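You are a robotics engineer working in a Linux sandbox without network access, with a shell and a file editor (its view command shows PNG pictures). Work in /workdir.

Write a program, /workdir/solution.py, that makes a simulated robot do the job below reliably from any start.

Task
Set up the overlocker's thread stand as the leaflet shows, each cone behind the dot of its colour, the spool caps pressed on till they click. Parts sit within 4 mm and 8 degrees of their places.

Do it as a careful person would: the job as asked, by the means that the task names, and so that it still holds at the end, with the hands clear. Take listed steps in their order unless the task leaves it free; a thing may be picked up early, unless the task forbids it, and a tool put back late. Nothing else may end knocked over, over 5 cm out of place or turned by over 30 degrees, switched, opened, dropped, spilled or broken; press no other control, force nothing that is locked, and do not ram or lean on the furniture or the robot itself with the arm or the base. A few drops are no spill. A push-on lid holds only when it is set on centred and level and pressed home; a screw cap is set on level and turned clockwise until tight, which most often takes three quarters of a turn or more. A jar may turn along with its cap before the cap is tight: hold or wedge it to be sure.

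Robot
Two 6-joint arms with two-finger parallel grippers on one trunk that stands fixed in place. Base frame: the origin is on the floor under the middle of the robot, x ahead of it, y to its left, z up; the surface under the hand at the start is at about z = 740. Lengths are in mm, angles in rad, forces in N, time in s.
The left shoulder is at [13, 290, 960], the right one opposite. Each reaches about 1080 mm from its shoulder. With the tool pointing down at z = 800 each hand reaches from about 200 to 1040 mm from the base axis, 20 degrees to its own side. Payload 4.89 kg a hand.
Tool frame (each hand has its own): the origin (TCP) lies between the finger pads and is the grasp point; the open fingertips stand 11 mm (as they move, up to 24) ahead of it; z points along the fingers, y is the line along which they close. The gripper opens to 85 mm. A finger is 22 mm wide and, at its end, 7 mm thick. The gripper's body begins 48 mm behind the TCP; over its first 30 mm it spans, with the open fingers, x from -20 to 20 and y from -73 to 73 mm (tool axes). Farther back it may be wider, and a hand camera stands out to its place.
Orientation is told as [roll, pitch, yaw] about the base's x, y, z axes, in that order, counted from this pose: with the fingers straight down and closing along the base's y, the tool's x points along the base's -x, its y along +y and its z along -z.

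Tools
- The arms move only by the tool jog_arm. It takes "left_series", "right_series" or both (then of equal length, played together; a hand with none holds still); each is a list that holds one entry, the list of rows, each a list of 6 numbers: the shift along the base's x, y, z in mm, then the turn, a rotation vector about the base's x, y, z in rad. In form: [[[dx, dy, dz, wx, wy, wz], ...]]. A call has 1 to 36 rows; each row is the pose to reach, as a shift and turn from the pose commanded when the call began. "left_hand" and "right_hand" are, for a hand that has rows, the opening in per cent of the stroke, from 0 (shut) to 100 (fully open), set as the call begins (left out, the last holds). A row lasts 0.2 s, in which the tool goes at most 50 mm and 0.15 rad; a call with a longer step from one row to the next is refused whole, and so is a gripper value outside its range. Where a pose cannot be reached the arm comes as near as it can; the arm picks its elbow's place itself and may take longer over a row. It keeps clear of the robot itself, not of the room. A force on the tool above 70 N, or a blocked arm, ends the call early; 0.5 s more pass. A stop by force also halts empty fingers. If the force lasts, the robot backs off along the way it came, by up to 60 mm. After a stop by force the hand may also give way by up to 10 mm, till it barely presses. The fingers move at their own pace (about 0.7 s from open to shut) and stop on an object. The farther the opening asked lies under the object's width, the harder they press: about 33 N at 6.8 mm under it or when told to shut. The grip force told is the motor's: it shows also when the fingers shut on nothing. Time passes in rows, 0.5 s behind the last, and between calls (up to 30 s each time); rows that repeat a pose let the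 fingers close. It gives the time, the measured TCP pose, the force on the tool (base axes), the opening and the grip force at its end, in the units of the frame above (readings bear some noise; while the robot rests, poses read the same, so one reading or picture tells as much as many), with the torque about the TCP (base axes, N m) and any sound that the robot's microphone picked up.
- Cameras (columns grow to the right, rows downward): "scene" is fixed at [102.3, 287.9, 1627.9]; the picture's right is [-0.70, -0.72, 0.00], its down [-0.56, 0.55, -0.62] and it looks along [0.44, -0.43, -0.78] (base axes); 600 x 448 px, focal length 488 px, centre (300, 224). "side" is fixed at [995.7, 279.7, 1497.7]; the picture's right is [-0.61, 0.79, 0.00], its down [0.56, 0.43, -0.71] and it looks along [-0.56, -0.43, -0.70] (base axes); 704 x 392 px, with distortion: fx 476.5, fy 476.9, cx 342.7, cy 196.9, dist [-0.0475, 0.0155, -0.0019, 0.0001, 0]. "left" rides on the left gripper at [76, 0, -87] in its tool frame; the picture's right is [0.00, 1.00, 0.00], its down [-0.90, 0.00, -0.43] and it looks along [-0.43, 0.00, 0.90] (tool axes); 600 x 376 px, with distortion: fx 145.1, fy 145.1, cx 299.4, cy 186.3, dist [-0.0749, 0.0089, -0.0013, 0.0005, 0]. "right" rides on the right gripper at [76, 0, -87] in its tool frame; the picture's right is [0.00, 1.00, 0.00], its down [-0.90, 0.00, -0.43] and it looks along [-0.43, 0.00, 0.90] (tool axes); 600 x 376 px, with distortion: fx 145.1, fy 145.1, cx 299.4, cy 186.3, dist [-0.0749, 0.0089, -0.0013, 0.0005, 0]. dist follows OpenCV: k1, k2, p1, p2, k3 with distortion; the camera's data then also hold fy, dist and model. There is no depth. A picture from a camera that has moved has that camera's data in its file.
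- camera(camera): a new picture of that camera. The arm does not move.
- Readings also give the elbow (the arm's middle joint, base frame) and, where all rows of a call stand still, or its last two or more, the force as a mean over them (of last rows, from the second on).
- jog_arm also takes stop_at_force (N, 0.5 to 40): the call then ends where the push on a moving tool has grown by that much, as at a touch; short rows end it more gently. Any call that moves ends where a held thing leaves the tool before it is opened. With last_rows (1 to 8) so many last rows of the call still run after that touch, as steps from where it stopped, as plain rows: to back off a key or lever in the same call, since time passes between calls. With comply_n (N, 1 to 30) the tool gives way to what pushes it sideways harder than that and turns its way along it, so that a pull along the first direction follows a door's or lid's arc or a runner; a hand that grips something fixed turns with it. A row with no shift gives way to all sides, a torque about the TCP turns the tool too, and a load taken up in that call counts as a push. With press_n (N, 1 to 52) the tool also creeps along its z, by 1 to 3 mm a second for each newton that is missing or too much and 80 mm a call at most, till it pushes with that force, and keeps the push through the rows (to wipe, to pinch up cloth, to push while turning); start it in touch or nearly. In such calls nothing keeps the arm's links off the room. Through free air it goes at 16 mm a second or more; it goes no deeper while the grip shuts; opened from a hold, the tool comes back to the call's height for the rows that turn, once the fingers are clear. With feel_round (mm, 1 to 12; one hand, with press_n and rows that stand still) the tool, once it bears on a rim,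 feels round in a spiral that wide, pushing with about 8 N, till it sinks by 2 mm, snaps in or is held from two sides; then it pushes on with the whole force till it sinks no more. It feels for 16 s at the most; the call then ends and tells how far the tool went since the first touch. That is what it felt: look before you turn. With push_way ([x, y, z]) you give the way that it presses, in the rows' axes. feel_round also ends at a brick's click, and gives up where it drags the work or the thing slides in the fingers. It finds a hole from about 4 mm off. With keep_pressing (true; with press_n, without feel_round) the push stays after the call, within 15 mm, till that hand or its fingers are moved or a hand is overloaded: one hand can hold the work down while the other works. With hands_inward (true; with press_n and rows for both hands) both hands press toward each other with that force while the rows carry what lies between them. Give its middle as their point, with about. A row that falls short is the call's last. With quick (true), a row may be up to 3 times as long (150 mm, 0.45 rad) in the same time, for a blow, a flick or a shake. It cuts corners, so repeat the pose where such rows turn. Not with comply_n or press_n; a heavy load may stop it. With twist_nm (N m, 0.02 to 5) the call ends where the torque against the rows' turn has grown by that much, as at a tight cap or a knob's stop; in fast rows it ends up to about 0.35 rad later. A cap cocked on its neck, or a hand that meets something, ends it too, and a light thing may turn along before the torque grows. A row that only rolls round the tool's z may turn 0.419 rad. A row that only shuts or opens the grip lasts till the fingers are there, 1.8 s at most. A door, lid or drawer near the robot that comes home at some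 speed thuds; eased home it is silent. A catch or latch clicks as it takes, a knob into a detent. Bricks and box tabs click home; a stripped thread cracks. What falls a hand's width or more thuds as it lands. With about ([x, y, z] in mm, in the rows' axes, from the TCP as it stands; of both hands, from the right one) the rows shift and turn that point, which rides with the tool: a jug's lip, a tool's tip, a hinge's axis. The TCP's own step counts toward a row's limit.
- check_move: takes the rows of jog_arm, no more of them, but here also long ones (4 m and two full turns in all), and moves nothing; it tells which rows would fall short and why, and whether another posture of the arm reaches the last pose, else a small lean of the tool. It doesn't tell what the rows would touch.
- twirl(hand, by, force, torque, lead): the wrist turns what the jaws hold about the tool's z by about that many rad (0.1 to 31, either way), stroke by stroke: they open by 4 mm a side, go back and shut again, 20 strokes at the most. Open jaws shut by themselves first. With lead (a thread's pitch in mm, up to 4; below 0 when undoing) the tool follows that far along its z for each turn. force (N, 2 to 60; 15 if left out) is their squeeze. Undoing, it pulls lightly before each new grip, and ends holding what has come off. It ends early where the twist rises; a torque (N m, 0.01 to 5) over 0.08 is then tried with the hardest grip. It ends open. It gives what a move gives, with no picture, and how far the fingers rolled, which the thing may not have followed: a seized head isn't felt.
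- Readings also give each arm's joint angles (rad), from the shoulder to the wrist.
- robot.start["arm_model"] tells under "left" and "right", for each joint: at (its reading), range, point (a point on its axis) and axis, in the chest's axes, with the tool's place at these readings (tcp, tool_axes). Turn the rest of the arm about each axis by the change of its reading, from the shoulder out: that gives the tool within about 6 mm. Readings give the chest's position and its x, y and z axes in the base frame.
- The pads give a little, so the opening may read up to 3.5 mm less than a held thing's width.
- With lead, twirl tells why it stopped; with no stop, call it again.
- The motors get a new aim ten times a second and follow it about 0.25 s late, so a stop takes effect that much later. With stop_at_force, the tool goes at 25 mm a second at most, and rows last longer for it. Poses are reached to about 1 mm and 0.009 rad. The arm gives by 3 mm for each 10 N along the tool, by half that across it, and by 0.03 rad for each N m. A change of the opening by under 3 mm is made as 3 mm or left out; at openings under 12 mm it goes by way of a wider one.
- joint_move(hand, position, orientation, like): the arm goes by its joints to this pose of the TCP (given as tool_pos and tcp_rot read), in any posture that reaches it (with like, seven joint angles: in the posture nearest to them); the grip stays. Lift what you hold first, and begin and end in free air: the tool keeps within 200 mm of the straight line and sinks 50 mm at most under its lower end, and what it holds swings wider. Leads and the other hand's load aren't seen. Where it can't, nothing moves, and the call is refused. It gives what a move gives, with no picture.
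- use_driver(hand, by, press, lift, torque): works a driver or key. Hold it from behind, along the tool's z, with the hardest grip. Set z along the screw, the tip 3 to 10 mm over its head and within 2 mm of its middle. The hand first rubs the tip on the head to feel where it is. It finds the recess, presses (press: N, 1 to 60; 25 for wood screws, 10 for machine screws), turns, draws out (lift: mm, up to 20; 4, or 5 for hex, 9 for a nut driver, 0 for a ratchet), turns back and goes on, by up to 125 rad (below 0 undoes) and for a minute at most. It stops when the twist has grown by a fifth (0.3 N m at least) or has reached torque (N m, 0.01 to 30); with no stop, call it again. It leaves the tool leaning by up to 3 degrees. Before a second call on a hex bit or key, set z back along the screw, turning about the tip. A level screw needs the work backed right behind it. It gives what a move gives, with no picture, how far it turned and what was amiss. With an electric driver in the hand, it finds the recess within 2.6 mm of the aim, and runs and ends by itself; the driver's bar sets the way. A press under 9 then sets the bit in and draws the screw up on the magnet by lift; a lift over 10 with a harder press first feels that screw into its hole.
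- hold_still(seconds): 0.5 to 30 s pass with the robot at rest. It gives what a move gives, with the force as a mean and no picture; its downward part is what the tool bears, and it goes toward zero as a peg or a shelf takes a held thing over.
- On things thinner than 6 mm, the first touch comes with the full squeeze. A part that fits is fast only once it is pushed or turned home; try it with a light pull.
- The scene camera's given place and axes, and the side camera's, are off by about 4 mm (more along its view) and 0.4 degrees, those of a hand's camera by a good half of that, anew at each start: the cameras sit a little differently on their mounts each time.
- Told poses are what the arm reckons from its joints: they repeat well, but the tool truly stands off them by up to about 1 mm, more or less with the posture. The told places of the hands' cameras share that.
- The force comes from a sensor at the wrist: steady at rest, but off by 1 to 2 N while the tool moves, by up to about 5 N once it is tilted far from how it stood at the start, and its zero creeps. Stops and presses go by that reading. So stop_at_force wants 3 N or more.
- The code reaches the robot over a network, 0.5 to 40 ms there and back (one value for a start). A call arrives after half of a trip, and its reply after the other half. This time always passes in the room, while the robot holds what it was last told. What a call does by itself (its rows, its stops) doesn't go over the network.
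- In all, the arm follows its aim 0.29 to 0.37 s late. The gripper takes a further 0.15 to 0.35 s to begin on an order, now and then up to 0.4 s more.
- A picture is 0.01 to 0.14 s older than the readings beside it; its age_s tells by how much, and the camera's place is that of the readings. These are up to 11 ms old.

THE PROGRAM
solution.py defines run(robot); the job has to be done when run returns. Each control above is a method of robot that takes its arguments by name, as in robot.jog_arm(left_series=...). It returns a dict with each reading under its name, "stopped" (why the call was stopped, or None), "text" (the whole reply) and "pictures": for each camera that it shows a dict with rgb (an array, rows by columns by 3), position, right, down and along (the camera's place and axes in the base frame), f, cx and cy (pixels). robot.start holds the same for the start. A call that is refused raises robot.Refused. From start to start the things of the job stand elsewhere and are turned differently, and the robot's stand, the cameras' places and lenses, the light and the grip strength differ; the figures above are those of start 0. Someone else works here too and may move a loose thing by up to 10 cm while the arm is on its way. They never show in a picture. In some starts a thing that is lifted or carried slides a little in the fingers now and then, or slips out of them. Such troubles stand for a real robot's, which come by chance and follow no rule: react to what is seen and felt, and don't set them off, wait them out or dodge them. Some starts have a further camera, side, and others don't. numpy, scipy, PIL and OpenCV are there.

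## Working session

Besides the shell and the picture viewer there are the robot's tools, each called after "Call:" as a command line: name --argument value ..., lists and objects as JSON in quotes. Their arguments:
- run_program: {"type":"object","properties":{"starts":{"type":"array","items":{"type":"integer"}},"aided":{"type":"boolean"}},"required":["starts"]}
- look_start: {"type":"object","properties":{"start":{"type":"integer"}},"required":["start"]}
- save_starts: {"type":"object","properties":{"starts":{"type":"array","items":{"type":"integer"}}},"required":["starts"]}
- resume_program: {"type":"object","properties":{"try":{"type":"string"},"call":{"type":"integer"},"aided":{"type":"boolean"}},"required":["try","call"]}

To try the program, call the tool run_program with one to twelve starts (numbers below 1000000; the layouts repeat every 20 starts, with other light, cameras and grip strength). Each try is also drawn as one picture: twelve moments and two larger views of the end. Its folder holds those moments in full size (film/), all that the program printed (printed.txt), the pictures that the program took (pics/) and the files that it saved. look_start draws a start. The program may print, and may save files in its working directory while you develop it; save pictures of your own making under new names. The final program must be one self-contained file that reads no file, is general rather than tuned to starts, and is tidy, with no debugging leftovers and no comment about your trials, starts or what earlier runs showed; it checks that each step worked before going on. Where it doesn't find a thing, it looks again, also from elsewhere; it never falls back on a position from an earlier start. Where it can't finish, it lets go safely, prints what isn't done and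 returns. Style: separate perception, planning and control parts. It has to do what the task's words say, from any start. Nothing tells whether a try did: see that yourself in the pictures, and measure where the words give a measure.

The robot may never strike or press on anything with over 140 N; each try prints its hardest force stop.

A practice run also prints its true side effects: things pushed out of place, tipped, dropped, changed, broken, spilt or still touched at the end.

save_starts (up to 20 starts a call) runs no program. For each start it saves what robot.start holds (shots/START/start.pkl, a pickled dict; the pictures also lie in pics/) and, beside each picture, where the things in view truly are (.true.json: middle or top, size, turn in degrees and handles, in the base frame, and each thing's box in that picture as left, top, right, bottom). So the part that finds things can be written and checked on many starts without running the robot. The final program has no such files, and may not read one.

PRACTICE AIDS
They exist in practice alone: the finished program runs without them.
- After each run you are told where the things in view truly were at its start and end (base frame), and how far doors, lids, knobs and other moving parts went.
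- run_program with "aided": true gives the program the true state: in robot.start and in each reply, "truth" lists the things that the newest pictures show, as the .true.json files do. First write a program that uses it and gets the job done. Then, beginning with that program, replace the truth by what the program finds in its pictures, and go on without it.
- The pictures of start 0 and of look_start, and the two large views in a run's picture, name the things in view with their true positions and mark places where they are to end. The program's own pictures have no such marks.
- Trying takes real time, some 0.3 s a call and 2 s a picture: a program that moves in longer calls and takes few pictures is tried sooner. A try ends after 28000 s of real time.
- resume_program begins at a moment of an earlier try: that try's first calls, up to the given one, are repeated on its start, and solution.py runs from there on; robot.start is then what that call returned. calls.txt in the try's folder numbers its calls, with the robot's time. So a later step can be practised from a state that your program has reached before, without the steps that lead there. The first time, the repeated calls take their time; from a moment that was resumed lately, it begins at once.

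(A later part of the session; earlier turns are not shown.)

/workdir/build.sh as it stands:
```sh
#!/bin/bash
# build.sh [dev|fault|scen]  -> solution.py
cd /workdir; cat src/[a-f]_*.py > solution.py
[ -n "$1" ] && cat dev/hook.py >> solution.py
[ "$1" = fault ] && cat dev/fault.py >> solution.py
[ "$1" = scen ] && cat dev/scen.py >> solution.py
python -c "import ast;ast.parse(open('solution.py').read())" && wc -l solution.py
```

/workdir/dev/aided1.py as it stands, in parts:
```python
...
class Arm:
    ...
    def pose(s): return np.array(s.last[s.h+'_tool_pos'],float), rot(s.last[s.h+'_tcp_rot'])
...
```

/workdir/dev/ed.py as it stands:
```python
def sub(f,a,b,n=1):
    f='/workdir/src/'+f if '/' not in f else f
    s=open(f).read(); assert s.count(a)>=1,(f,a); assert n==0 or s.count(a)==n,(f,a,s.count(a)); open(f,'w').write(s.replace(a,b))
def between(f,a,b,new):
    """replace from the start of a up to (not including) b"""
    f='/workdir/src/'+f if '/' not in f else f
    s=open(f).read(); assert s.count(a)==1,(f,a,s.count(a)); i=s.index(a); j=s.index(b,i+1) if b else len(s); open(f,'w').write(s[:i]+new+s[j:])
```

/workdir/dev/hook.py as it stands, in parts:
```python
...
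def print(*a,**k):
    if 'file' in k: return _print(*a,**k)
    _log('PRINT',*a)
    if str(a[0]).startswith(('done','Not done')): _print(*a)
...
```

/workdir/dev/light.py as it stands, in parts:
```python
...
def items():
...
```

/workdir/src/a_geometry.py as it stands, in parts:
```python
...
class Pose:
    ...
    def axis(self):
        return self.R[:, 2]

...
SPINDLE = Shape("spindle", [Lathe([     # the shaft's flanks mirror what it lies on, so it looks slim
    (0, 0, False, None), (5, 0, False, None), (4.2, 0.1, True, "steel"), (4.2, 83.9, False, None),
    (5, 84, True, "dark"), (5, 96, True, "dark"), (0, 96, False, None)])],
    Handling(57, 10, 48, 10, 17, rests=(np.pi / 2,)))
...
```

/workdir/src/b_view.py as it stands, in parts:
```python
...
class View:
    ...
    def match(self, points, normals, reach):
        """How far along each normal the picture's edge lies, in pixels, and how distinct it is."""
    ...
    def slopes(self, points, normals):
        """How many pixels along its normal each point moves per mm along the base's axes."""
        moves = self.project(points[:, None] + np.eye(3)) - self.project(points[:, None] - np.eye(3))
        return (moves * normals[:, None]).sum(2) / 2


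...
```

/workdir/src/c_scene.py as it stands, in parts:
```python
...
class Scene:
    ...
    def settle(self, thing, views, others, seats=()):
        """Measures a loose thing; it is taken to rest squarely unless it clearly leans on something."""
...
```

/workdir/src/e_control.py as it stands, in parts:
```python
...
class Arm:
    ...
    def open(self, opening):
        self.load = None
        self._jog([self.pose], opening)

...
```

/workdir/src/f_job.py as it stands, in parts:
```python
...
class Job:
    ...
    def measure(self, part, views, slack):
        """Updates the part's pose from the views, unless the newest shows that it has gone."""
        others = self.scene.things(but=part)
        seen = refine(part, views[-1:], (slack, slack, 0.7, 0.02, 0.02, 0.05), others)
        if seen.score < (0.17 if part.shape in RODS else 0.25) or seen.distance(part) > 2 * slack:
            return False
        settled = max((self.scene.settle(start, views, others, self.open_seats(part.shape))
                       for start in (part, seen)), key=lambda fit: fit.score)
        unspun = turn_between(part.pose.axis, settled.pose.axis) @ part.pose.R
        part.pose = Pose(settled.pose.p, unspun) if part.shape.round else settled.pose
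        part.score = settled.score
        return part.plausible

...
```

```bash
cd /workdir && for s in 318 334; do grep "measure \|measure_load\|follow_base\|slide_home\|  short\|calibrate" runs/024_start$s/log.txt | grep -B7 -A3 "slide_home.*False" | sed 's/ cpu[0-9.]*//; s/  */ /g; s/\[ /[/g; s/ mm along the base//; s/, \[View[^]]*\], [0-9.]*//; s/spindle@//g' | cut -c1-190 | head -34; echo; done
```

```text
56.7 calibrate [base@[543.3 -89.5 760.2] ax[0 0 100] s0.86 (err [-1.7 0.5 -0.8] tilt 0), [View, View, View, View]] -> [base@[545.2 -89.3 761.2] ax[0 0 100] s0.90 (err [0.2 0.7 0.2] tilt 0), 
81.3 calibrate [base@[545.2 -89.3 761.2] ax[0 0 100] s0.90 (err [0.2 0.7 0.2] tilt 0), [View, View, View, View]] -> [base@[545.3 -89. 761.4] ax[0 0 100] s0.91 (err [0.3 1. 0.4] tilt 0), P[-0
116.3 measure [[595.4 276.1 798.7] ax[0 0 100] s0.95 (err [0.4 1.1 1.7] tilt 0)] -> True
119.0 measure [[595.1 276.7 798.5] ax[0 0 100] s0.77 (err [0.1 1.7 1.5] tilt 0)] -> True
122.2 measure [[595. 278.2 798.3] ax[0 0 100] s0.69 (err [-0. 3.2 1.3] tilt 0)] -> True
132.9 measure_load [View, [536.6 -185.2 841.4] ax[0 0 100] s0.00 (err [-0.4 2.8 1.4] tilt 0)] -> [536.6 -185.2 841.4] ax[0 0 100] s0.57 (err [-0.4 2.8 1.4] tilt 0)
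132.9 follow_base True base@[545.3 -88.9 761.5] ax[0 0 100] s0.93 (err [0.3 1.1 0.5] tilt 0)
138.7 slide_home [spindle at -96, 755.46] -> False
138.7 short 19.0 [536.2 -185. 822.4] ax[0 -1 100] s0.00 (err [0.2 3. 1.4] tilt 0)
141.6 measure_load [View, [537.2 -185.1 841.7] ax[0 0 100] s0.00 (err [0.2 2.9 1.7] tilt 0)] -> [537.2 -185.2 842. ] ax[0 0 100] s0.53 (err [0.2 2.8 2. ] tilt 0)
141.6 follow_base True base@[545.3 -89.2 761.5] ax[0 0 100] s0.93 (err [0.3 0.8 0.5] tilt 0)
144.5 slide_home [spindle at -96, 755.49] -> False
144.5 short 19.3 [537.1 -185.3 822.8] ax[-1 0 100] s0.00 (err [0.1 2.7 1.8] tilt 0)
148.3 slide_home [spindle at -96, 755.49] -> False
148.3 short 19.4 [536.4 -186.7 822.9] ax[0 0 100] s0.00 (err [-0.6 2.3 1.9] tilt 0)
152.9 slide_home [spindle at -96, 755.49] -> True
152.9 short 1.2 [536.9 -183.2 804.7] ax[0 0 100] s0.00 (err [-0.1 2.8 1.7] tilt 0)
--
179.2 slide_home [spindle at -32, 755.37] -> True
179.2 short 1.5 [537.2 -121.5 804.9] ax[-1 0 100] s0.00 (err [0.2 0.5 1.9] tilt 0)
185.9 measure [[595.1 186. 798.7] ax[0 0 100] s0.94 (err [0.1 1. 1.7] tilt 0)] -> True
188.6 measure [[595. 186.2 798.6] ax[0 0 100] s0.75 (err [-0. 1.2 1.6] tilt 0)] -> True
191.8 measure [[595. 187.7 798.1] ax[0 0 100] s0.73 (err [0. 2.7 1.1] tilt 0)] -> True
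199.9 measure_load [View, [537.4 -57.2 841.5] ax[-1 0 100] s0.00 (err [0.4 2.8 0.5] tilt 0)] -> [537.3 -57.2 841.4] ax[0 0 100] s0.54 (err [0.3 2.8 0.4] tilt 0)
199.9 follow_base True base@[544.9 -89.1 761.4] ax[0 0 100] s0.91 (err [-0.1 0.9 0.4] tilt 0)
205.8 slide_home [spindle at +32, 755.43] -> False
205.8 short 18.0 [536.9 -57.8 821.5] ax[0 0 100] s0.00 (err [-0.1 2.2 0.5] tilt 0)
208.6 measure_load [View, [537.1 -56.8 841.9] ax[0 0 100] s0.00 (err [0.1 2.2 0.9] tilt 0)] -> [537.1 -56.8 841.4] ax[0 0 100] s0.51 (err [0.1 2.2 0.4] tilt 0)
208.6 follow_base True base@[544.7 -88.8 761.5] ax[0 0 100] s0.90 (err [-0.3 1.2 0.5] tilt 0)
214.5 slide_home [spindle at +32, 755.45] -> False
214.5 short 17.8 [537.4 -57.2 821.2] ax[0 0 100] s0.00 (err [0.4 2.8 0.2] tilt 0)
221.3 slide_home [spindle at +32, 755.45] -> False
221.3 short 17.9 [537.3 -58.7 821.3] ax[0 0 100] s0.00 (err [0.3 2.3 0.3] tilt 0)
227.3 slide_home [spindle at +32, 755.45] -> True

137.3 slide_home [spindle at -96, 754.83] -> True
137.3 short -0.3 [564. -155.5 802.6] ax[0 -1 100] s0.00 (err [-0. 1.5 -0.4] tilt 1)
144.8 measure [[646.6 275.2 797.5] ax[0 0 100] s0.92 (err [-0.4 0.2 0.5] tilt 0)] -> True
147.4 measure [[646.8 275.8 797.3] ax[0 0 100] s0.77 (err [-0.2 0.8 0.3] tilt 0)] -> True
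151.9 measure [[646.9 277. 797.3] ax[0 0 100] s0.69 (err [-0.1 2. 0.3] tilt 0)] -> True
161.6 measure_load [View, [561.4 -91.3 841.7] ax[0 0 100] s0.00 (err [0.4 1.7 0.7] tilt 0)] -> [561.3 -91.3 841.8] ax[0 0 100] s0.41 (err [0.3 1.7 0.8] tilt 0)
161.6 follow_base True base@[568.9 -59.1 761. ] ax[0 0 100] s0.92 (err [-1.1 0.9 0. ] tilt 0)
167.2 slide_home [spindle at -32, 754.93] -> False
167.2 short 18.2 [561.3 -91.8 821.2] ax[0 0 100] s0.00 (err [0.3 2.2 0.2] tilt 0)
170.0 measure_load [View, [561.1 -91.4 841.9] ax[0 0 100] s0.00 (err [0.1 2.6 -0.1] tilt 0)] -> [561.1 -91.4 842. ] ax[0 0 100] s0.40 (err [0.1 2.6 0. ] tilt 0)
170.0 follow_base True base@[568.9 -59.1 761. ] ax[0 0 100] s0.92 (err [-1.1 0.9 -0. ] tilt 0)
175.7 slide_home [spindle at -32, 754.87] -> False
175.7 short 18.2 [561.7 -91.7 821.1] ax[0 0 100] s0.00 (err [-0.3 2.3 0.1] tilt 0)
182.3 slide_home [spindle at -32, 754.87] -> False
182.3 short 18.3 [561.6 -93.4 821.2] ax[0 0 100] s0.00 (err [-0.4 1.6 0.2] tilt 0)
189.6 slide_home [spindle at -32, 754.87] -> True
189.6 short 0.3 [562.1 -89.5 803.2] ax[0 0 100] s0.00 (err [0.1 2.5 0.2] tilt 0)
```

```bash
cd /workdir && cat > dev/drift.py <<'EOF'
"""errors of the three measures before each pick, by shape"""
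import sys,glob,re,collections
import numpy as np
np.set_printoptions(precision=2,suppress=True)
D=collections.defaultdict(list)
for d in sorted(sum((glob.glob('/workdir/runs/'+p+'*') for p in sys.argv[1:]),[])):
    M=[]
    for x in open(d+'/log.txt'):
        m=re.match(r'[\d.]+ measure \[([a-z ]+)@.*err \[([^]]*)\] tilt (\d+).*-> True',x)
        if m: M.append((m[1],np.array(m[2].split(),float),int(m[3])))
        if re.match(r'[\d.]+ pick ',x):
            if len(M)>=3 and M[-1][2]<2 and np.abs(M[-1][1]).max()<8: D[M[-1][0].split()[-1]].append([m[1] for m in M[-3:]])
            M=[]
for k,v in D.items():
    v=np.array(v); print(k,len(v)); 
    for i in range(3): print('   mean',v[:,i].mean(0),'sd',v[:,i].std(0),'  vs first: mean',(v[:,i]-v[:,0]).mean(0),'max',np.abs(v[:,i]-v[:,0]).max(0))
EOF
python3 dev/drift.py 023 024
```

```text
spindle 76
   mean [ 0.23 -0.03  0.51] sd [0.76 0.65 0.51]   vs first: mean [0. 0. 0.] max [0. 0. 0.]
   mean [0.19 0.26 0.26] sd [0.76 0.69 0.54]   vs first: mean [-0.04  0.28 -0.25] max [0.9 0.9 0.5]
   mean [ 0.2   0.52 -0.07] sd [0.76 0.83 0.55]   vs first: mean [-0.03  0.55 -0.58] max [0.9 2.1 1.2]
holder 77
   mean [-0.06  0.14  0.55] sd [0.48 0.38 0.39]   vs first: mean [0. 0. 0.] max [0. 0. 0.]
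   mean [-0.03  0.14  0.51] sd [0.48 0.37 0.39]   vs first: mean [ 0.03  0.01 -0.04] max [0.3 0.3 0.6]
   mean [-0.03  0.14  0.46] sd [0.5  0.37 0.4 ]   vs first: mean [ 0.03  0.   -0.09] max [0.4 0.3 0.8]
cone 80
   mean [ 0.26  0.04 -0.03] sd [0.8  0.63 0.4 ]   vs first: mean [0. 0. 0.] max [0. 0. 0.]
   mean [ 0.2  -0.07  0.24] sd [0.69 0.62 0.43]   vs first: mean [-0.06 -0.1   0.26] max [3.3 0.5 0.7]
   mean [ 0.22 -0.11  0.47] sd [0.72 0.61 0.41]   vs first: mean [-0.03 -0.14  0.49] max [3.3 0.6 0.9]
cap 19
   mean [-0.14 -0.04  0.27] sd [0.4  0.53 0.39]   vs first: mean [0. 0. 0.] max [0. 0. 0.]
   mean [-0.13 -0.06  0.26] sd [0.43 0.49 0.38]   vs first: mean [ 0.01 -0.02 -0.01] max [0.2 0.3 0.4]
   mean [-0.11 -0.02  0.14] sd [0.43 0.47 0.41]   vs first: mean [ 0.03  0.03 -0.14] max [0.2 0.3 0.7]
mast 18
   mean [-0.2   0.15  0.47] sd [0.69 0.58 0.53]   vs first: mean [0. 0. 0.] max [0. 0. 0.]
   mean [0.04 0.17 0.46] sd [0.72 0.52 0.52]   vs first: mean [ 0.24  0.02 -0.01] max [1.5 0.4 0.1]
   mean [0.25 0.19 0.34] sd [0.76 0.55 0.55]   vs first: mean [ 0.45  0.04 -0.13] max [1.6 0.4 0.4]
guide 21
   mean [ 0.23 -0.02  0.3 ] sd [0.52 0.62 0.34]   vs first: mean [0. 0. 0.] max [0. 0. 0.]
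   mean [ 0.27 -0.09  0.32] sd [0.53 0.54 0.34]   vs first: mean [ 0.03 -0.07  0.01] max [0.3 0.3 0.3]
   mean [ 0.28 -0.1   0.39] sd [0.55 0.53 0.35]   vs first: mean [ 0.05 -0.09  0.08] max [0.5 0.4 0.4]
```

```bash
cd /workdir && cat > /tmp/e5.py <<'EOF'
exec(open('/workdir/dev/ed.py').read())
sub('f_job.py','''        settled = max((self.scene.settle(start''','''        if part.shape is SPINDLE and part.pose.axis[2] > 0.99:
            views = views[:1]   # the nearer views show it end-on, and less exactly
        settled = max((self.scene.settle(start''')
EOF
python3 /tmp/e5.py && ./build.sh fault && cat dev/fault.py
```

```text
2262 solution.py


# ---- fault injection: open the gripper during some carries ----
import random
_F=dict(rng=None,seen=set())
FAULT=dict(spindle=0.3,holder=0.3,cone=0.3,cap=0.3,mast=0.5,guide=0.5)
def _fault(s,k):
    job=_S['job']; arm=job.arm
    if _F['rng'] is None: _F['rng']=random.Random(str(s.start['left_tool_pos'])+str(np.asarray(s.start['pictures']['left']['rgb']).sum()))
    rng=_F['rng']
    if not (arm and arm.load) or 'stop_at_force' in k: return k
    rows=k[arm.name+'_series'][0]; key=len(job.scene.fitted),arm.load.shape.name
    if len(rows)<12 or key in _F['seen']: return k
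    _F['seen'].add(key)
    if rng.random()>FAULT[arm.load.shape.name.split()[-1]]: return k
    n=rng.randrange(1,len(rows)); rep=s.r.jog_arm(**{arm.name+'_series':[rows[:n]]})
    if rep['stopped']: return {arm.name+'_series':[[[0]*6]]}
    d=np.array(rows[n])-rows[n-1]; d[3:]=0
    s.r.jog_arm(**{arm.name+'_series':[[list(map(float,d*i*0.6)) for i in (1,2,3)]],arm.name+'_hand':(arm.width+14)/0.85})
    print('FAULT',arm.load.shape.name,'row',n,'of',len(rows),rep[arm.name+'_tool_pos'])
    arm.width=200
    return {arm.name+'_series':[[[0]*6]]}
```

Call:
run_program --starts '[316,400,401,402,406,409,410,419]' --aided true

```text
start 316: the program ran to its end; ended at 967 s after 604 calls; force stops 0; side effects: none; picture: runs/025_start316/film.png
truly, at the start (base frame, mm): thread stand base middle [545.0, 10.0, 761.0], turned -90.0 degrees; spindle middle [595.0, 375.0, 797.0], turned -90.0 degrees; cone holder middle [326.0, -225.0, 759.0], turned 107.0 degrees; overlocker cone middle [395.0, 220.0, 782.0], turned -90.0 degrees; spindle middle [595.0, 330.0, 797.0], turned -90.0 degrees; cone holder middle [447.0, -368.0, 762.0], turned 109.0 degrees; overlocker cone middle [485.0, 300.0, 782.0], turned -90.0 degrees; spindle middle [595.0, 285.0, 797.0], turned -90.0 degrees; cone holder middle [329.0, -308.0, 761.0], turned 30.0 degrees; overlocker cone middle [495.0, 210.0, 782.0], turned -90.0 degrees; spindle middle [595.0, 240.0, 797.0], turned -90.0 degrees; cone holder middle [406.0, -231.0, 762.0], turned -113.0 degrees; overlocker cone middle [386.0, 295.0, 782.0], turned 17.0 degrees; square mast middle [595.0, 195.0, 824.0], turned -90.0 degrees; thread guide middle [433.0, -1.0, 759.0], turned -84.0 degrees; spool cap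 middle [550.0, -190.0, 760.0], turned -90.0 degrees
truly, at the end (base frame, mm): thread stand base middle [545.0, 10.0, 761.0], turned -90.0 degrees; spindle middle [537.0, -86.0, 803.0], turned -91.0 degrees; cone holder middle [537.0, -22.0, 786.0], turned 176.0 degrees; overlocker cone middle [538.0, 107.0, 810.0], turned -90.0 degrees; spindle middle [537.0, -22.0, 803.0], turned -89.0 degrees; cone holder middle [537.0, 107.0, 786.0], turned 110.0 degrees; overlocker cone middle [538.0, 43.0, 810.0], turned -91.0 degrees; spindle middle [537.0, 42.0, 803.0], turned 179.0 degrees; cone holder middle [537.0, 42.0, 786.0], turned 98.0 degrees; overlocker cone middle [537.0, -21.0, 810.0], turned -90.0 degrees; spindle middle [537.0, 106.0, 803.0], turned -90.0 degrees; cone holder middle [537.0, -86.0, 786.0], turned -128.0 degrees; overlocker cone middle [537.0, -86.0, 810.0], turned 16.0 degrees; square mast middle [581.0, 10.0, 830.0], turned -90.0 degrees; thread guide middle [561.0, 10.0, 899.0], turned -90.0 degrees; spool cap middle [537.0, -86.0, 848.0], turned -91.0 degrees
done 18/18 clock 967 cpu 103 calls 596 pics 153 taps {'mast': 1}

start 400: the program ran to its end; ended at 3040 s after 1602 calls; force stops 0; side effects: none; picture: runs/025_start400/film.png
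truly, at the start (base frame, mm): thread stand base middle [545.0, -140.0, 761.0], turned -90.0 degrees; spindle middle [595.0, 225.0, 797.0], turned -90.0 degrees; cone holder middle [338.0, -417.0, 762.0], turned -74.0 degrees; overlocker cone middle [395.0, 70.0, 782.0], turned -90.0 degrees; spindle middle [595.0, 180.0, 797.0], turned -90.0 degrees; cone holder middle [450.0, -508.0, 762.0], turned 163.0 degrees; overlocker cone middle [485.0, 150.0, 782.0], turned -90.0 degrees; spindle middle [595.0, 135.0, 797.0], turned -90.0 degrees; cone holder middle [636.0, -490.0, 762.0], turned -180.0 degrees; overlocker cone middle [495.0, 60.0, 782.0], turned -90.0 degrees; spindle middle [595.0, 90.0, 797.0], turned -90.0 degrees; cone holder middle [442.0, -374.0, 762.0], turned -170.0 degrees; overlocker cone middle [395.0, 160.0, 782.0], turned -90.0 degrees; square mast middle [595.0, 45.0, 824.0], turned -90.0 degrees; thread guide middle [401.0, -140.0, 759.0], turned -90.0 degrees; spool cap middle [550.0, -340.0, 760.0], turned -90.0 degrees
truly, at the end (base frame, mm): thread stand base middle [545.0, -140.0, 761.0], turned -90.0 degrees; spindle middle [536.0, -236.0, 803.0], turned -88.0 degrees; cone holder middle [536.0, -172.0, 786.0], turned -102.0 degrees; overlocker cone middle [535.0, -43.0, 810.0], turned -87.0 degrees; cone holder middle [536.0, -43.0, 786.0], turned 164.0 degrees; overlocker cone middle [535.0, -108.0, 810.0], turned -86.0 degrees; spindle middle [536.0, -108.0, 803.0], turned -89.0 degrees; cone holder middle [536.0, -108.0, 786.0], turned -148.0 degrees; overlocker cone middle [535.0, -172.0, 810.0], turned -87.0 degrees; spindle middle [536.0, -43.0, 803.0], turned -94.0 degrees; cone holder middle [536.0, -236.0, 786.0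], turned 171.0 degrees; overlocker cone middle [535.0, -236.0, 810.0], turned 179.0 degrees; square mast middle [585.0, -140.0, 830.0], turned -90.0 degrees; thread guide middle [568.0, -138.0, 806.0], turned -90.0 degrees; spool cap middle [535.0, -172.0, 848.0], turned -73.0 degrees; spool cap middle [535.0, -43.0, 848.0], turned -61.0 degrees
Not done: spool cap at -96 mm along the base
Not done: thread guide at +0 mm along the base
done 16/18 clock 3040 cpu 573 calls 1584 pics 444 taps {'spool cap': 1}

start 401: the program ran to its end; ended at 1562 s after 976 calls; force stops 0; side effects: none; picture: runs/025_start401/film.png
truly, at the start (base frame, mm): thread stand base middle [445.0, -90.0, 761.0], turned -90.0 degrees; spindle middle [495.0, 275.0, 797.0], turned -90.0 degrees; cone holder middle [284.0, -304.0, 762.0], turned 149.0 degrees; overlocker cone middle [295.0, 120.0, 782.0], turned -90.0 degrees; spindle middle [495.0, 230.0, 797.0], turned -90.0 degrees; cone holder middle [236.0, -397.0, 762.0], turned 150.0 degrees; overlocker cone middle [385.0, 200.0, 782.0], turned -90.0 degrees; spindle middle [495.0, 185.0, 797.0], turned -90.0 degrees; cone holder middle [396.0, -389.0, 762.0], turned -1.0 degrees; overlocker cone middle [395.0, 110.0, 782.0], turned -90.0 degrees; spindle middle [495.0, 140.0, 797.0], turned -90.0 degrees; cone holder middle [526.0, -466.0, 762.0], turned 31.0 degrees; overlocker cone middle [295.0, 210.0, 782.0], turned -90.0 degrees; square mast middle [495.0, 95.0, 824.0], turned -90.0 degrees; thread guide middle [301.0, -90.0, 759.0], turned -90.0 degrees; spool cap middle [450.0, -290.0, 760.0], turned -90.0 degrees
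truly, at the end (base frame, mm): thread stand base middle [445.0, -90.0, 761.0], turned -90.0 degrees; spindle middle [437.0, -186.0, 803.0], turned -90.0 degrees; cone holder middle [437.0, -186.0, 786.0], turned 126.0 degrees; overlocker cone middle [438.0, 7.0, 810.0], turned -90.0 degrees; spindle middle [437.0, -122.0, 803.0], turned -87.0 degrees; cone holder middle [438.0, -58.0, 786.0], turned -158.0 degrees; overlocker cone middle [438.0, -58.0, 810.0], turned -90.0 degrees; spindle middle [437.0, -58.0, 803.0], turned -91.0 degrees; cone holder middle [437.0, -122.0, 786.0], turned -32.0 degrees; overlocker cone middle [438.0, -122.0, 810.0], turned -91.0 degrees; spindle middle [437.0, 6.0, 803.0], turned -90.0 degrees; cone holder middle [437.0, 6.0, 786.0], turned 1.0 degrees; overlocker cone middle [436.0, -186.0, 810.0], turned -90.0 degrees; square mast middle [481.0, -90.0, 830.0], turned 180.0 degrees; thread guide middle [462.0, -90.0, 899.0], turned -90.0 degrees; spool cap middle [437.0, -122.0, 848.0], turned -105.0 degrees
Not done: spool cap at -96 mm along the base
done 17/18 clock 1562 cpu 149 calls 964 pics 230 taps {}

start 402: the program ran to its end; ended at 995 s after 624 calls; force stops 0; side effects: none; picture: runs/025_start402/film.png
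truly, at the start (base frame, mm): thread stand base middle [434.0, -166.0, 761.0], turned -76.0 degrees; spindle middle [495.0, 225.0, 797.0], turned -90.0 degrees; cone holder middle [378.0, -396.0, 762.0], turned -72.0 degrees; overlocker cone middle [295.0, 70.0, 782.0], turned -90.0 degrees; spindle middle [495.0, 180.0, 797.0], turned -90.0 degrees; cone holder middle [260.0, -448.0, 762.0], turned -46.0 degrees; overlocker cone middle [376.0, 159.0, 782.0], turned -172.0 degrees; spindle middle [495.0, 135.0, 797.0], turned -90.0 degrees; cone holder middle [340.0, -497.0, 762.0], turned 18.0 degrees; overlocker cone middle [395.0, 60.0, 782.0], turned -90.0 degrees; spindle middle [495.0, 90.0, 797.0], turned -90.0 degrees; cone holder middle [502.0, -518.0, 762.0], turned -97.0 degrees; overlocker cone middle [295.0, 160.0, 782.0], turned -90.0 degrees; square mast middle [495.0, 45.0, 824.0], turned -90.0 degrees; thread guide middle [301.0, -140.0, 759.0], turned -90.0 degrees; spool cap middle [440.0, -353.0, 760.0], turned 87.0 degrees
truly, at the end (base frame, mm): thread stand base middle [434.0, -166.0, 761.0], turned -76.0 degrees; spindle middle [449.0, -261.0, 803.0], turned -89.0 degrees; cone holder middle [449.0, -262.0, 786.0], turned -57.0 degrees; overlocker cone middle [404.0, -74.0, 810.0], turned -91.0 degrees; spindle middle [433.0, -199.0, 803.0], turned -92.0 degrees; cone holder middle [434.0, -199.0, 786.0], turned 30.0 degrees; overlocker cone middle [419.0, -137.0, 810.0], turned -173.0 degrees; spindle middle [419.0, -136.0, 803.0], turned -91.0 degrees; cone holder middle [419.0, -136.0, 786.0], turned 40.0 degrees; overlocker cone middle [434.0, -198.0, 810.0], turned -91.0 degrees; spindle middle [403.0, -74.0, 803.0], turned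 -90.0 degrees; cone holder middle [404.0, -74.0, 786.0], turned -98.0 degrees; overlocker cone middle [449.0, -261.0, 810.0], turned -90.0 degrees; square mast middle [469.0, -157.0, 830.0], turned -76.0 degrees; thread guide middle [450.0, -162.0, 899.0], turned -76.0 degrees; spool cap middle [433.0, -199.0, 848.0], turned 84.0 degrees
done 18/18 clock 995 cpu 96 calls 616 pics 152 taps {}

start 406: the program ran to its end; ended at 896 s after 536 calls; force stops 0; side effects: none; picture: runs/025_start406/film.png
truly, at the start (base frame, mm): thread stand base middle [745.0, 10.0, 761.0], turned -90.0 degrees; spindle middle [795.0, 375.0, 797.0], turned -90.0 degrees; cone holder middle [626.0, -205.0, 762.0], turned 141.0 degrees; overlocker cone middle [595.0, 220.0, 782.0], turned -90.0 degrees; spindle middle [795.0, 330.0, 797.0], turned -90.0 degrees; cone holder middle [606.0, -333.0, 762.0], turned -158.0 degrees; overlocker cone middle [705.0, 290.0, 782.0], turned 46.0 degrees; spindle middle [795.0, 285.0, 797.0], turned -90.0 degrees; cone holder middle [759.0, -356.0, 762.0], turned 139.0 degrees; overlocker cone middle [695.0, 210.0, 782.0], turned -90.0 degrees; spindle middle [795.0, 240.0, 797.0], turned -90.0 degrees; cone holder middle [524.0, -265.0, 759.0], turned 61.0 degrees; overlocker cone middle [595.0, 310.0, 782.0], turned -90.0 degrees; square mast middle [795.0, 195.0, 824.0], turned -90.0 degrees; thread guide middle [601.0, 10.0, 759.0], turned -90.0 degrees; spool cap middle [750.0, -190.0, 760.0], turned -90.0 degrees
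truly, at the end (base frame, mm): thread stand base middle [745.0, 10.0, 761.0], turned -90.0 degrees; spindle middle [737.0, -86.0, 803.0], turned -89.0 degrees; cone holder middle [737.0, -86.0, 786.0], turned 75.0 degrees; overlocker cone middle [737.0, 106.0, 810.0], turned -91.0 degrees; spindle middle [737.0, -22.0, 803.0], turned -90.0 degrees; cone holder middle [738.0, 106.0, 786.0], turned -174.0 degrees; overlocker cone middle [738.0, 42.0, 810.0], turned 45.0 degrees; spindle middle [737.0, 42.0, 803.0], turned -90.0 degrees; cone holder middle [738.0, 42.0, 786.0], turned 139.0 degrees; overlocker cone middle [738.0, -21.0, 810.0], turned -90.0 degrees; spindle middle [737.0, 106.0, 803.0], turned -92.0 degrees; cone holder middle [737.0, -22.0, 786.0], turned 142.0 degrees; overlocker cone middle [737.0, -86.0, 810.0], turned -90.0 degrees; square mast middle [781.0, 10.0, 830.0], turned -90.0 degrees; thread guide middle [761.0, 10.0, 899.0], turned -90.0 degrees; spool cap middle [737.0, -86.0, 848.0], turned -67.0 degrees
done 18/18 clock 896 cpu 71 calls 532 pics 134 taps {}

start 409: the program ran to its end; ended at 2443 s after 1230 calls; force stops 0; side effects: none; picture: runs/025_start409/film.png
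truly, at the start (base frame, mm): thread stand base middle [444.0, 52.0, 761.0], turned -90.0 degrees; spindle middle [492.0, 418.0, 797.0], turned -90.0 degrees; cone holder middle [274.0, -314.0, 762.0], turned 141.0 degrees; overlocker cone middle [287.0, 280.0, 782.0], turned -59.0 degrees; spindle middle [492.0, 373.0, 797.0], turned -90.0 degrees; cone holder middle [353.0, -317.0, 762.0], turned -20.0 degrees; overlocker cone middle [418.0, 343.0, 782.0], turned 99.0 degrees; spindle middle [493.0, 328.0, 797.0], turned -90.0 degrees; cone holder middle [439.0, -296.0, 762.0], turned 135.0 degrees; overlocker cone middle [393.0, 252.0, 782.0], turned -90.0 degrees; spindle middle [493.0, 283.0, 797.0], turned -90.0 degrees; cone holder middle [528.0, -309.0, 762.0], turned 141.0 degrees; overlocker cone middle [293.0, 352.0, 782.0], turned -90.0 degrees; square mast middle [493.0, 238.0, 824.0], turned -90.0 degrees; thread guide middle [300.0, 52.0, 759.0], turned -90.0 degrees; spool cap middle [450.0, -147.0, 760.0], turned -90.0 degrees
truly, at the end (base frame, mm): thread stand base middle [444.0, 52.0, 761.0], turned -90.0 degrees; spindle middle [437.0, -44.0, 803.0], turned -90.0 degrees; cone holder middle [436.0, 149.0, 786.0], turned 171.0 degrees; overlocker cone middle [436.0, 149.0, 810.0], turned -59.0 degrees; spindle middle [436.0, 20.0, 803.0], turned -88.0 degrees; cone holder middle [436.0, 85.0, 786.0], turned 9.0 degrees; overlocker cone middle [436.0, 85.0, 810.0], turned 71.0 degrees; spindle middle [436.0, 84.0, 803.0], turned -90.0 degrees; cone holder middle [436.0, 20.0, 786.0], turned 164.0 degrees; overlocker cone middle [436.0, 20.0, 810.0], turned -90.0 degrees; spindle middle [436.0, 148.0, 803.0], turned -90.0 degrees; cone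 holder middle [462.0, -77.0, 786.0], turned 168.0 degrees; overlocker cone middle [293.0, 352.0, 782.0], turned -90.0 degrees; square mast middle [480.0, 53.0, 830.0], turned -90.0 degrees; thread guide middle [461.0, 53.0, 899.0], turned -90.0 degrees; spool cap middle [450.0, -147.0, 760.0], turned -90.0 degrees
Not done: cone holder at -96 mm along the base
Not done: blue cone at -96 mm along the base
Not done: spool cap at -96 mm along the base
done 15/18 clock 2443 cpu 418 calls 1226 pics 339 taps {}

start 410: the program ran to its end; ended at 2793 s after 1471 calls; force stops 0; side effects: none; picture: runs/025_start410/film.png
truly, at the start (base frame, mm): thread stand base middle [445.0, 10.0, 761.0], turned -90.0 degrees; spindle middle [495.0, 375.0, 797.0], turned -90.0 degrees; cone holder middle [388.0, -209.0, 762.0], turned 135.0 degrees; overlocker cone middle [295.0, 220.0, 782.0], turned -90.0 degrees; spindle middle [495.0, 330.0, 797.0], turned -90.0 degrees; cone holder middle [346.0, -368.0, 762.0], turned 54.0 degrees; overlocker cone middle [368.0, 300.0, 782.0], turned -165.0 degrees; spindle middle [495.0, 285.0, 797.0], turned -90.0 degrees; cone holder middle [544.0, -354.0, 762.0], turned -9.0 degrees; overlocker cone middle [395.0, 210.0, 782.0], turned -90.0 degrees; spindle middle [495.0, 240.0, 797.0], turned -90.0 degrees; cone holder middle [433.0, -329.0, 762.0], turned -116.0 degrees; overlocker cone middle [295.0, 310.0, 782.0], turned -90.0 degrees; square mast middle [495.0, 195.0, 824.0], turned -90.0 degrees; thread guide middle [303.0, 52.0, 759.0], turned -85.0 degrees; spool cap middle [450.0, -190.0, 760.0], turned -90.0 degrees
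truly, at the end (base frame, mm): thread stand base middle [445.0, 10.0, 761.0], turned -90.0 degrees; spindle middle [437.0, -86.0, 803.0], turned -89.0 degrees; cone holder middle [437.0, -86.0, 786.0], turned 129.0 degrees; overlocker cone middle [437.0, 106.0, 810.0], turned -91.0 degrees; spindle middle [437.0, -22.0, 803.0], turned -89.0 degrees; cone holder middle [438.0, 106.0, 786.0], turned 34.0 degrees; overlocker cone middle [437.0, 43.0, 810.0], turned -72.0 degrees; spindle middle [437.0, 42.0, 803.0], turned -90.0 degrees; cone holder middle [437.0, 42.0, 786.0], turned 36.0 degrees; overlocker cone middle [437.0, -22.0, 810.0], turned -95.0 degrees; spindle middle [437.0, 106.0, 803.0], turned -88.0 degrees; cone holder middle [437.0, -22.0, 786.0], turned -114.0 degrees; overlocker cone middle [437.0, -85.0, 810.0], turned -120.0 degrees; square mast middle [481.0, 10.0, 830.0], turned -90.0 degrees; thread guide middle [462.0, 10.0, 899.0], turned -90.0 degrees; spool cap middle [437.0, -22.0, 848.0], turned -90.0 degrees
Not done: spool cap at -96 mm along the base
done 17/18 clock 2793 cpu 413 calls 1459 pics 402 taps {}

start 419: the program ran to its end; ended at 992 s after 587 calls; force stops 0; side effects: none; picture: runs/025_start419/film.png
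truly, at the start (base frame, mm): thread stand base middle [795.0, -40.0, 761.0], turned -90.0 degrees; spindle middle [845.0, 325.0, 797.0], turned -90.0 degrees; cone holder middle [804.0, -386.0, 762.0], turned -74.0 degrees; overlocker cone middle [645.0, 170.0, 782.0], turned -90.0 degrees; spindle middle [845.0, 280.0, 797.0], turned -90.0 degrees; cone holder middle [591.0, -383.0, 762.0], turned -167.0 degrees; overlocker cone middle [719.0, 245.0, 782.0], turned -22.0 degrees; spindle middle [845.0, 235.0, 797.0], turned -90.0 degrees; cone holder middle [574.0, -312.0, 759.0], turned -44.0 degrees; overlocker cone middle [745.0, 160.0, 782.0], turned -90.0 degrees; spindle middle [845.0, 190.0, 797.0], turned -90.0 degrees; cone holder middle [692.0, -341.0, 762.0], turned -164.0 degrees; overlocker cone middle [642.0, 274.0, 782.0], turned 173.0 degrees; square mast middle [845.0, 145.0, 824.0], turned -90.0 degrees; thread guide middle [651.0, -40.0, 759.0], turned -90.0 degrees; spool cap middle [800.0, -240.0, 760.0], turned -90.0 degrees
truly, at the end (base frame, mm): thread stand base middle [795.0, -40.0, 761.0], turned -90.0 degrees; spindle middle [787.0, -136.0, 803.0], turned -5.0 degrees; cone holder middle [787.0, -8.0, 786.0], turned -57.0 degrees; overlocker cone middle [787.0, 57.0, 810.0], turned -89.0 degrees; spindle middle [787.0, -72.0, 803.0], turned -84.0 degrees; cone holder middle [787.0, 56.0, 786.0], turned 179.0 degrees; overlocker cone middle [787.0, -8.0, 810.0], turned -21.0 degrees; spindle middle [787.0, -8.0, 803.0], turned -133.0 degrees; cone holder middle [788.0, -136.0, 786.0], turned 59.0 degrees; overlocker cone middle [788.0, -71.0, 810.0], turned -90.0 degrees; spindle middle [787.0, 57.0, 803.0], turned -90.0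 degrees; cone holder middle [788.0, -72.0, 786.0], turned -157.0 degrees; overlocker cone middle [788.0, -135.0, 810.0], turned 47.0 degrees; square mast middle [831.0, -40.0, 830.0], turned 90.0 degrees; thread guide middle [812.0, -40.0, 899.0], turned -90.0 degrees; spool cap middle [787.0, -136.0, 848.0], turned -91.0 degrees
done 18/18 clock 992 cpu 102 calls 578 pics 148 taps {}
```

```bash
cd /workdir; grep -H "PRINT\|CRASH" runs/025_*/log.txt | grep -v "done 18\|slipped out" | sed 's/runs.025_start//; s/.log.txt//; s/ mm along the base//; s/PRINT //' | cut -c1-150 | uniq -f1 -c | sed 's/^ *//' | head -120
```

```text
1 316:153.0 FAULT spindle row 22 of 28 [524.1, 17.4, 864.1]
1 316:228.3 FAULT spindle row 5 of 22 [560.3, 240.2, 891.9]
1 316:422.7 FAULT cone holder row 23 of 26 [384.0, -336.9, 802.0]
1 316:853.8 thread guide at +0: the thread guide is no longer there
1 316:899.9 FAULT thread guide row 12 of 25 [428.1, 5.3, 839.8]
1 400:125.8 FAULT spindle row 23 of 35 [506.9, -104.0, 865.3]
1 400:227.0 FAULT spindle row 11 of 22 [520.3, 12.5, 864.3]
1 400:421.0 FAULT cone holder row 17 of 20 [537.0, -235.7, 892.8]
1 400:477.4 FAULT blue cone row 12 of 35 [441.1, 30.0, 882.6]
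1 400:618.1 FAULT yellow cone row 8 of 21 [457.6, 18.3, 840.0]
1 400:701.3 FAULT spool cap row 27 of 31 [546.0, -59.7, 898.0]
1 400:814.4 FAULT spool cap row 9 of 24 [625.9, -261.4, 812.6]
1 400:916.5 FAULT spool cap row 3 of 19 [555.0, -326.5, 799.6]
28 400:1004.4 spool cap at -96: no grip suits the spool cap
1 400:2700.7 FAULT thread guide row 19 of 24 [547.4, -140.2, 942.5]
4 400:2849.0 thread guide at +0: no thread guide was found
1 400:3039.5 Not done: spool cap at -96
1 400:3039.5 Not done: thread guide at +0
1 400:3039.5 done 16/18 clock 3040 cpu 573 calls 1584 pics 444 taps {'spool cap': 1}
1 401:151.4 FAULT spindle row 25 of 28 [437.1, -121.3, 864.4]
1 401:361.8 FAULT cone holder row 1 of 20 [284.6, -302.0, 797.5]
1 401:475.0 FAULT red cone row 1 of 24 [394.9, 111.0, 821.5]
1 401:679.0 FAULT spool cap row 19 of 20 [436.8, -122.2, 908.1]
1 401:729.4 spool cap at -32: the fingers met something over the spool cap
26 401:841.8 spool cap at -96: the spool cap has moved
1 401:1214.0 FAULT mast row 2 of 17 [494.6, 95.6, 916.5]
2 401:1313.0 mast at +0: the mast has moved
1 401:1374.7 FAULT thread guide row 15 of 23 [392.5, -90.6, 915.7]
1 401:1561.8 Not done: spool cap at -96
1 401:1561.8 done 17/18 clock 1562 cpu 149 calls 964 pics 230 taps {}
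1 402:496.3 FAULT spool cap row 13 of 29 [371.0, -260.9, 828.9]
1 402:579.5 FAULT spool cap row 11 of 24 [384.9, -277.0, 838.1]
1 402:670.1 spool cap at +32: the spool cap is no longer there
1 402:680.1 spool cap at +32: no viewpoint is in reach
1 402:836.5 FAULT mast row 4 of 18 [491.2, 13.5, 917.1]
1 402:924.2 FAULT thread guide row 5 of 22 [319.9, -143.9, 791.3]
1 406:365.2 FAULT cone holder row 10 of 20 [688.2, -137.7, 846.6]
1 406:417.2 cone holder at -96: the jaws shut to 40 mm on the cone holder
1 406:464.5 cone holder at -96: the cone holder has moved
1 406:704.3 FAULT spool cap row 17 of 26 [657.5, -40.2, 861.9]
1 409:305.3 FAULT cone holder row 19 of 30 [467.0, -90.5, 891.7]
14 409:430.5 cone holder at -96: no grip suits the cone holder
1 409:1285.7 green cone at +32: the green cone is no longer there
1 409:1458.7 FAULT spool cap row 16 of 22 [471.0, -19.7, 896.4]
14 409:1555.3 cone holder at -96: no grip suits the cone holder
1 409:2443.3 Not done: cone holder at -96
1 409:2443.3 Not done: blue cone at -96
1 409:2443.3 Not done: spool cap at -96
1 409:2443.3 done 15/18 clock 2443 cpu 418 calls 1226 pics 339 taps {}
1 410:245.5 FAULT cone holder row 6 of 36 [326.0, -306.8, 795.0]
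1 410:397.4 FAULT cone holder row 8 of 18 [411.1, -148.5, 839.7]
1 410:534.8 red cone at -32: the red cone has shifted in the fingers
1 410:540.4 red cone at -32: the red cone is no longer there
1 410:616.6 FAULT green cone row 21 of 26 [432.0, 62.2, 917.9]
1 410:771.4 FAULT spool cap row 4 of 31 [519.0, -239.5, 816.9]
1 410:880.9 FAULT spool cap row 17 of 21 [442.1, -28.0, 896.9]
28 410:991.6 spool cap at -96: no grip suits the spool cap
1 410:2645.1 FAULT mast row 11 of 17 [485.3, 56.5, 919.6]
1 410:2728.8 thread guide at +0: the thread guide is no longer there
1 410:2793.0 Not done: spool cap at -96
1 410:2793.0 done 17/18 clock 2793 cpu 413 calls 1459 pics 402 taps {}
1 419:130.5 FAULT spindle row 20 of 34 [763.1, 37.9, 865.1]
1 419:226.4 FAULT spindle row 25 of 28 [787.2, -71.4, 863.7]
1 419:283.9 FAULT spindle row 4 of 22 [822.9, 204.4, 879.3]
1 419:733.0 FAULT spool cap row 6 of 31 [879.1, -258.5, 815.5]
```

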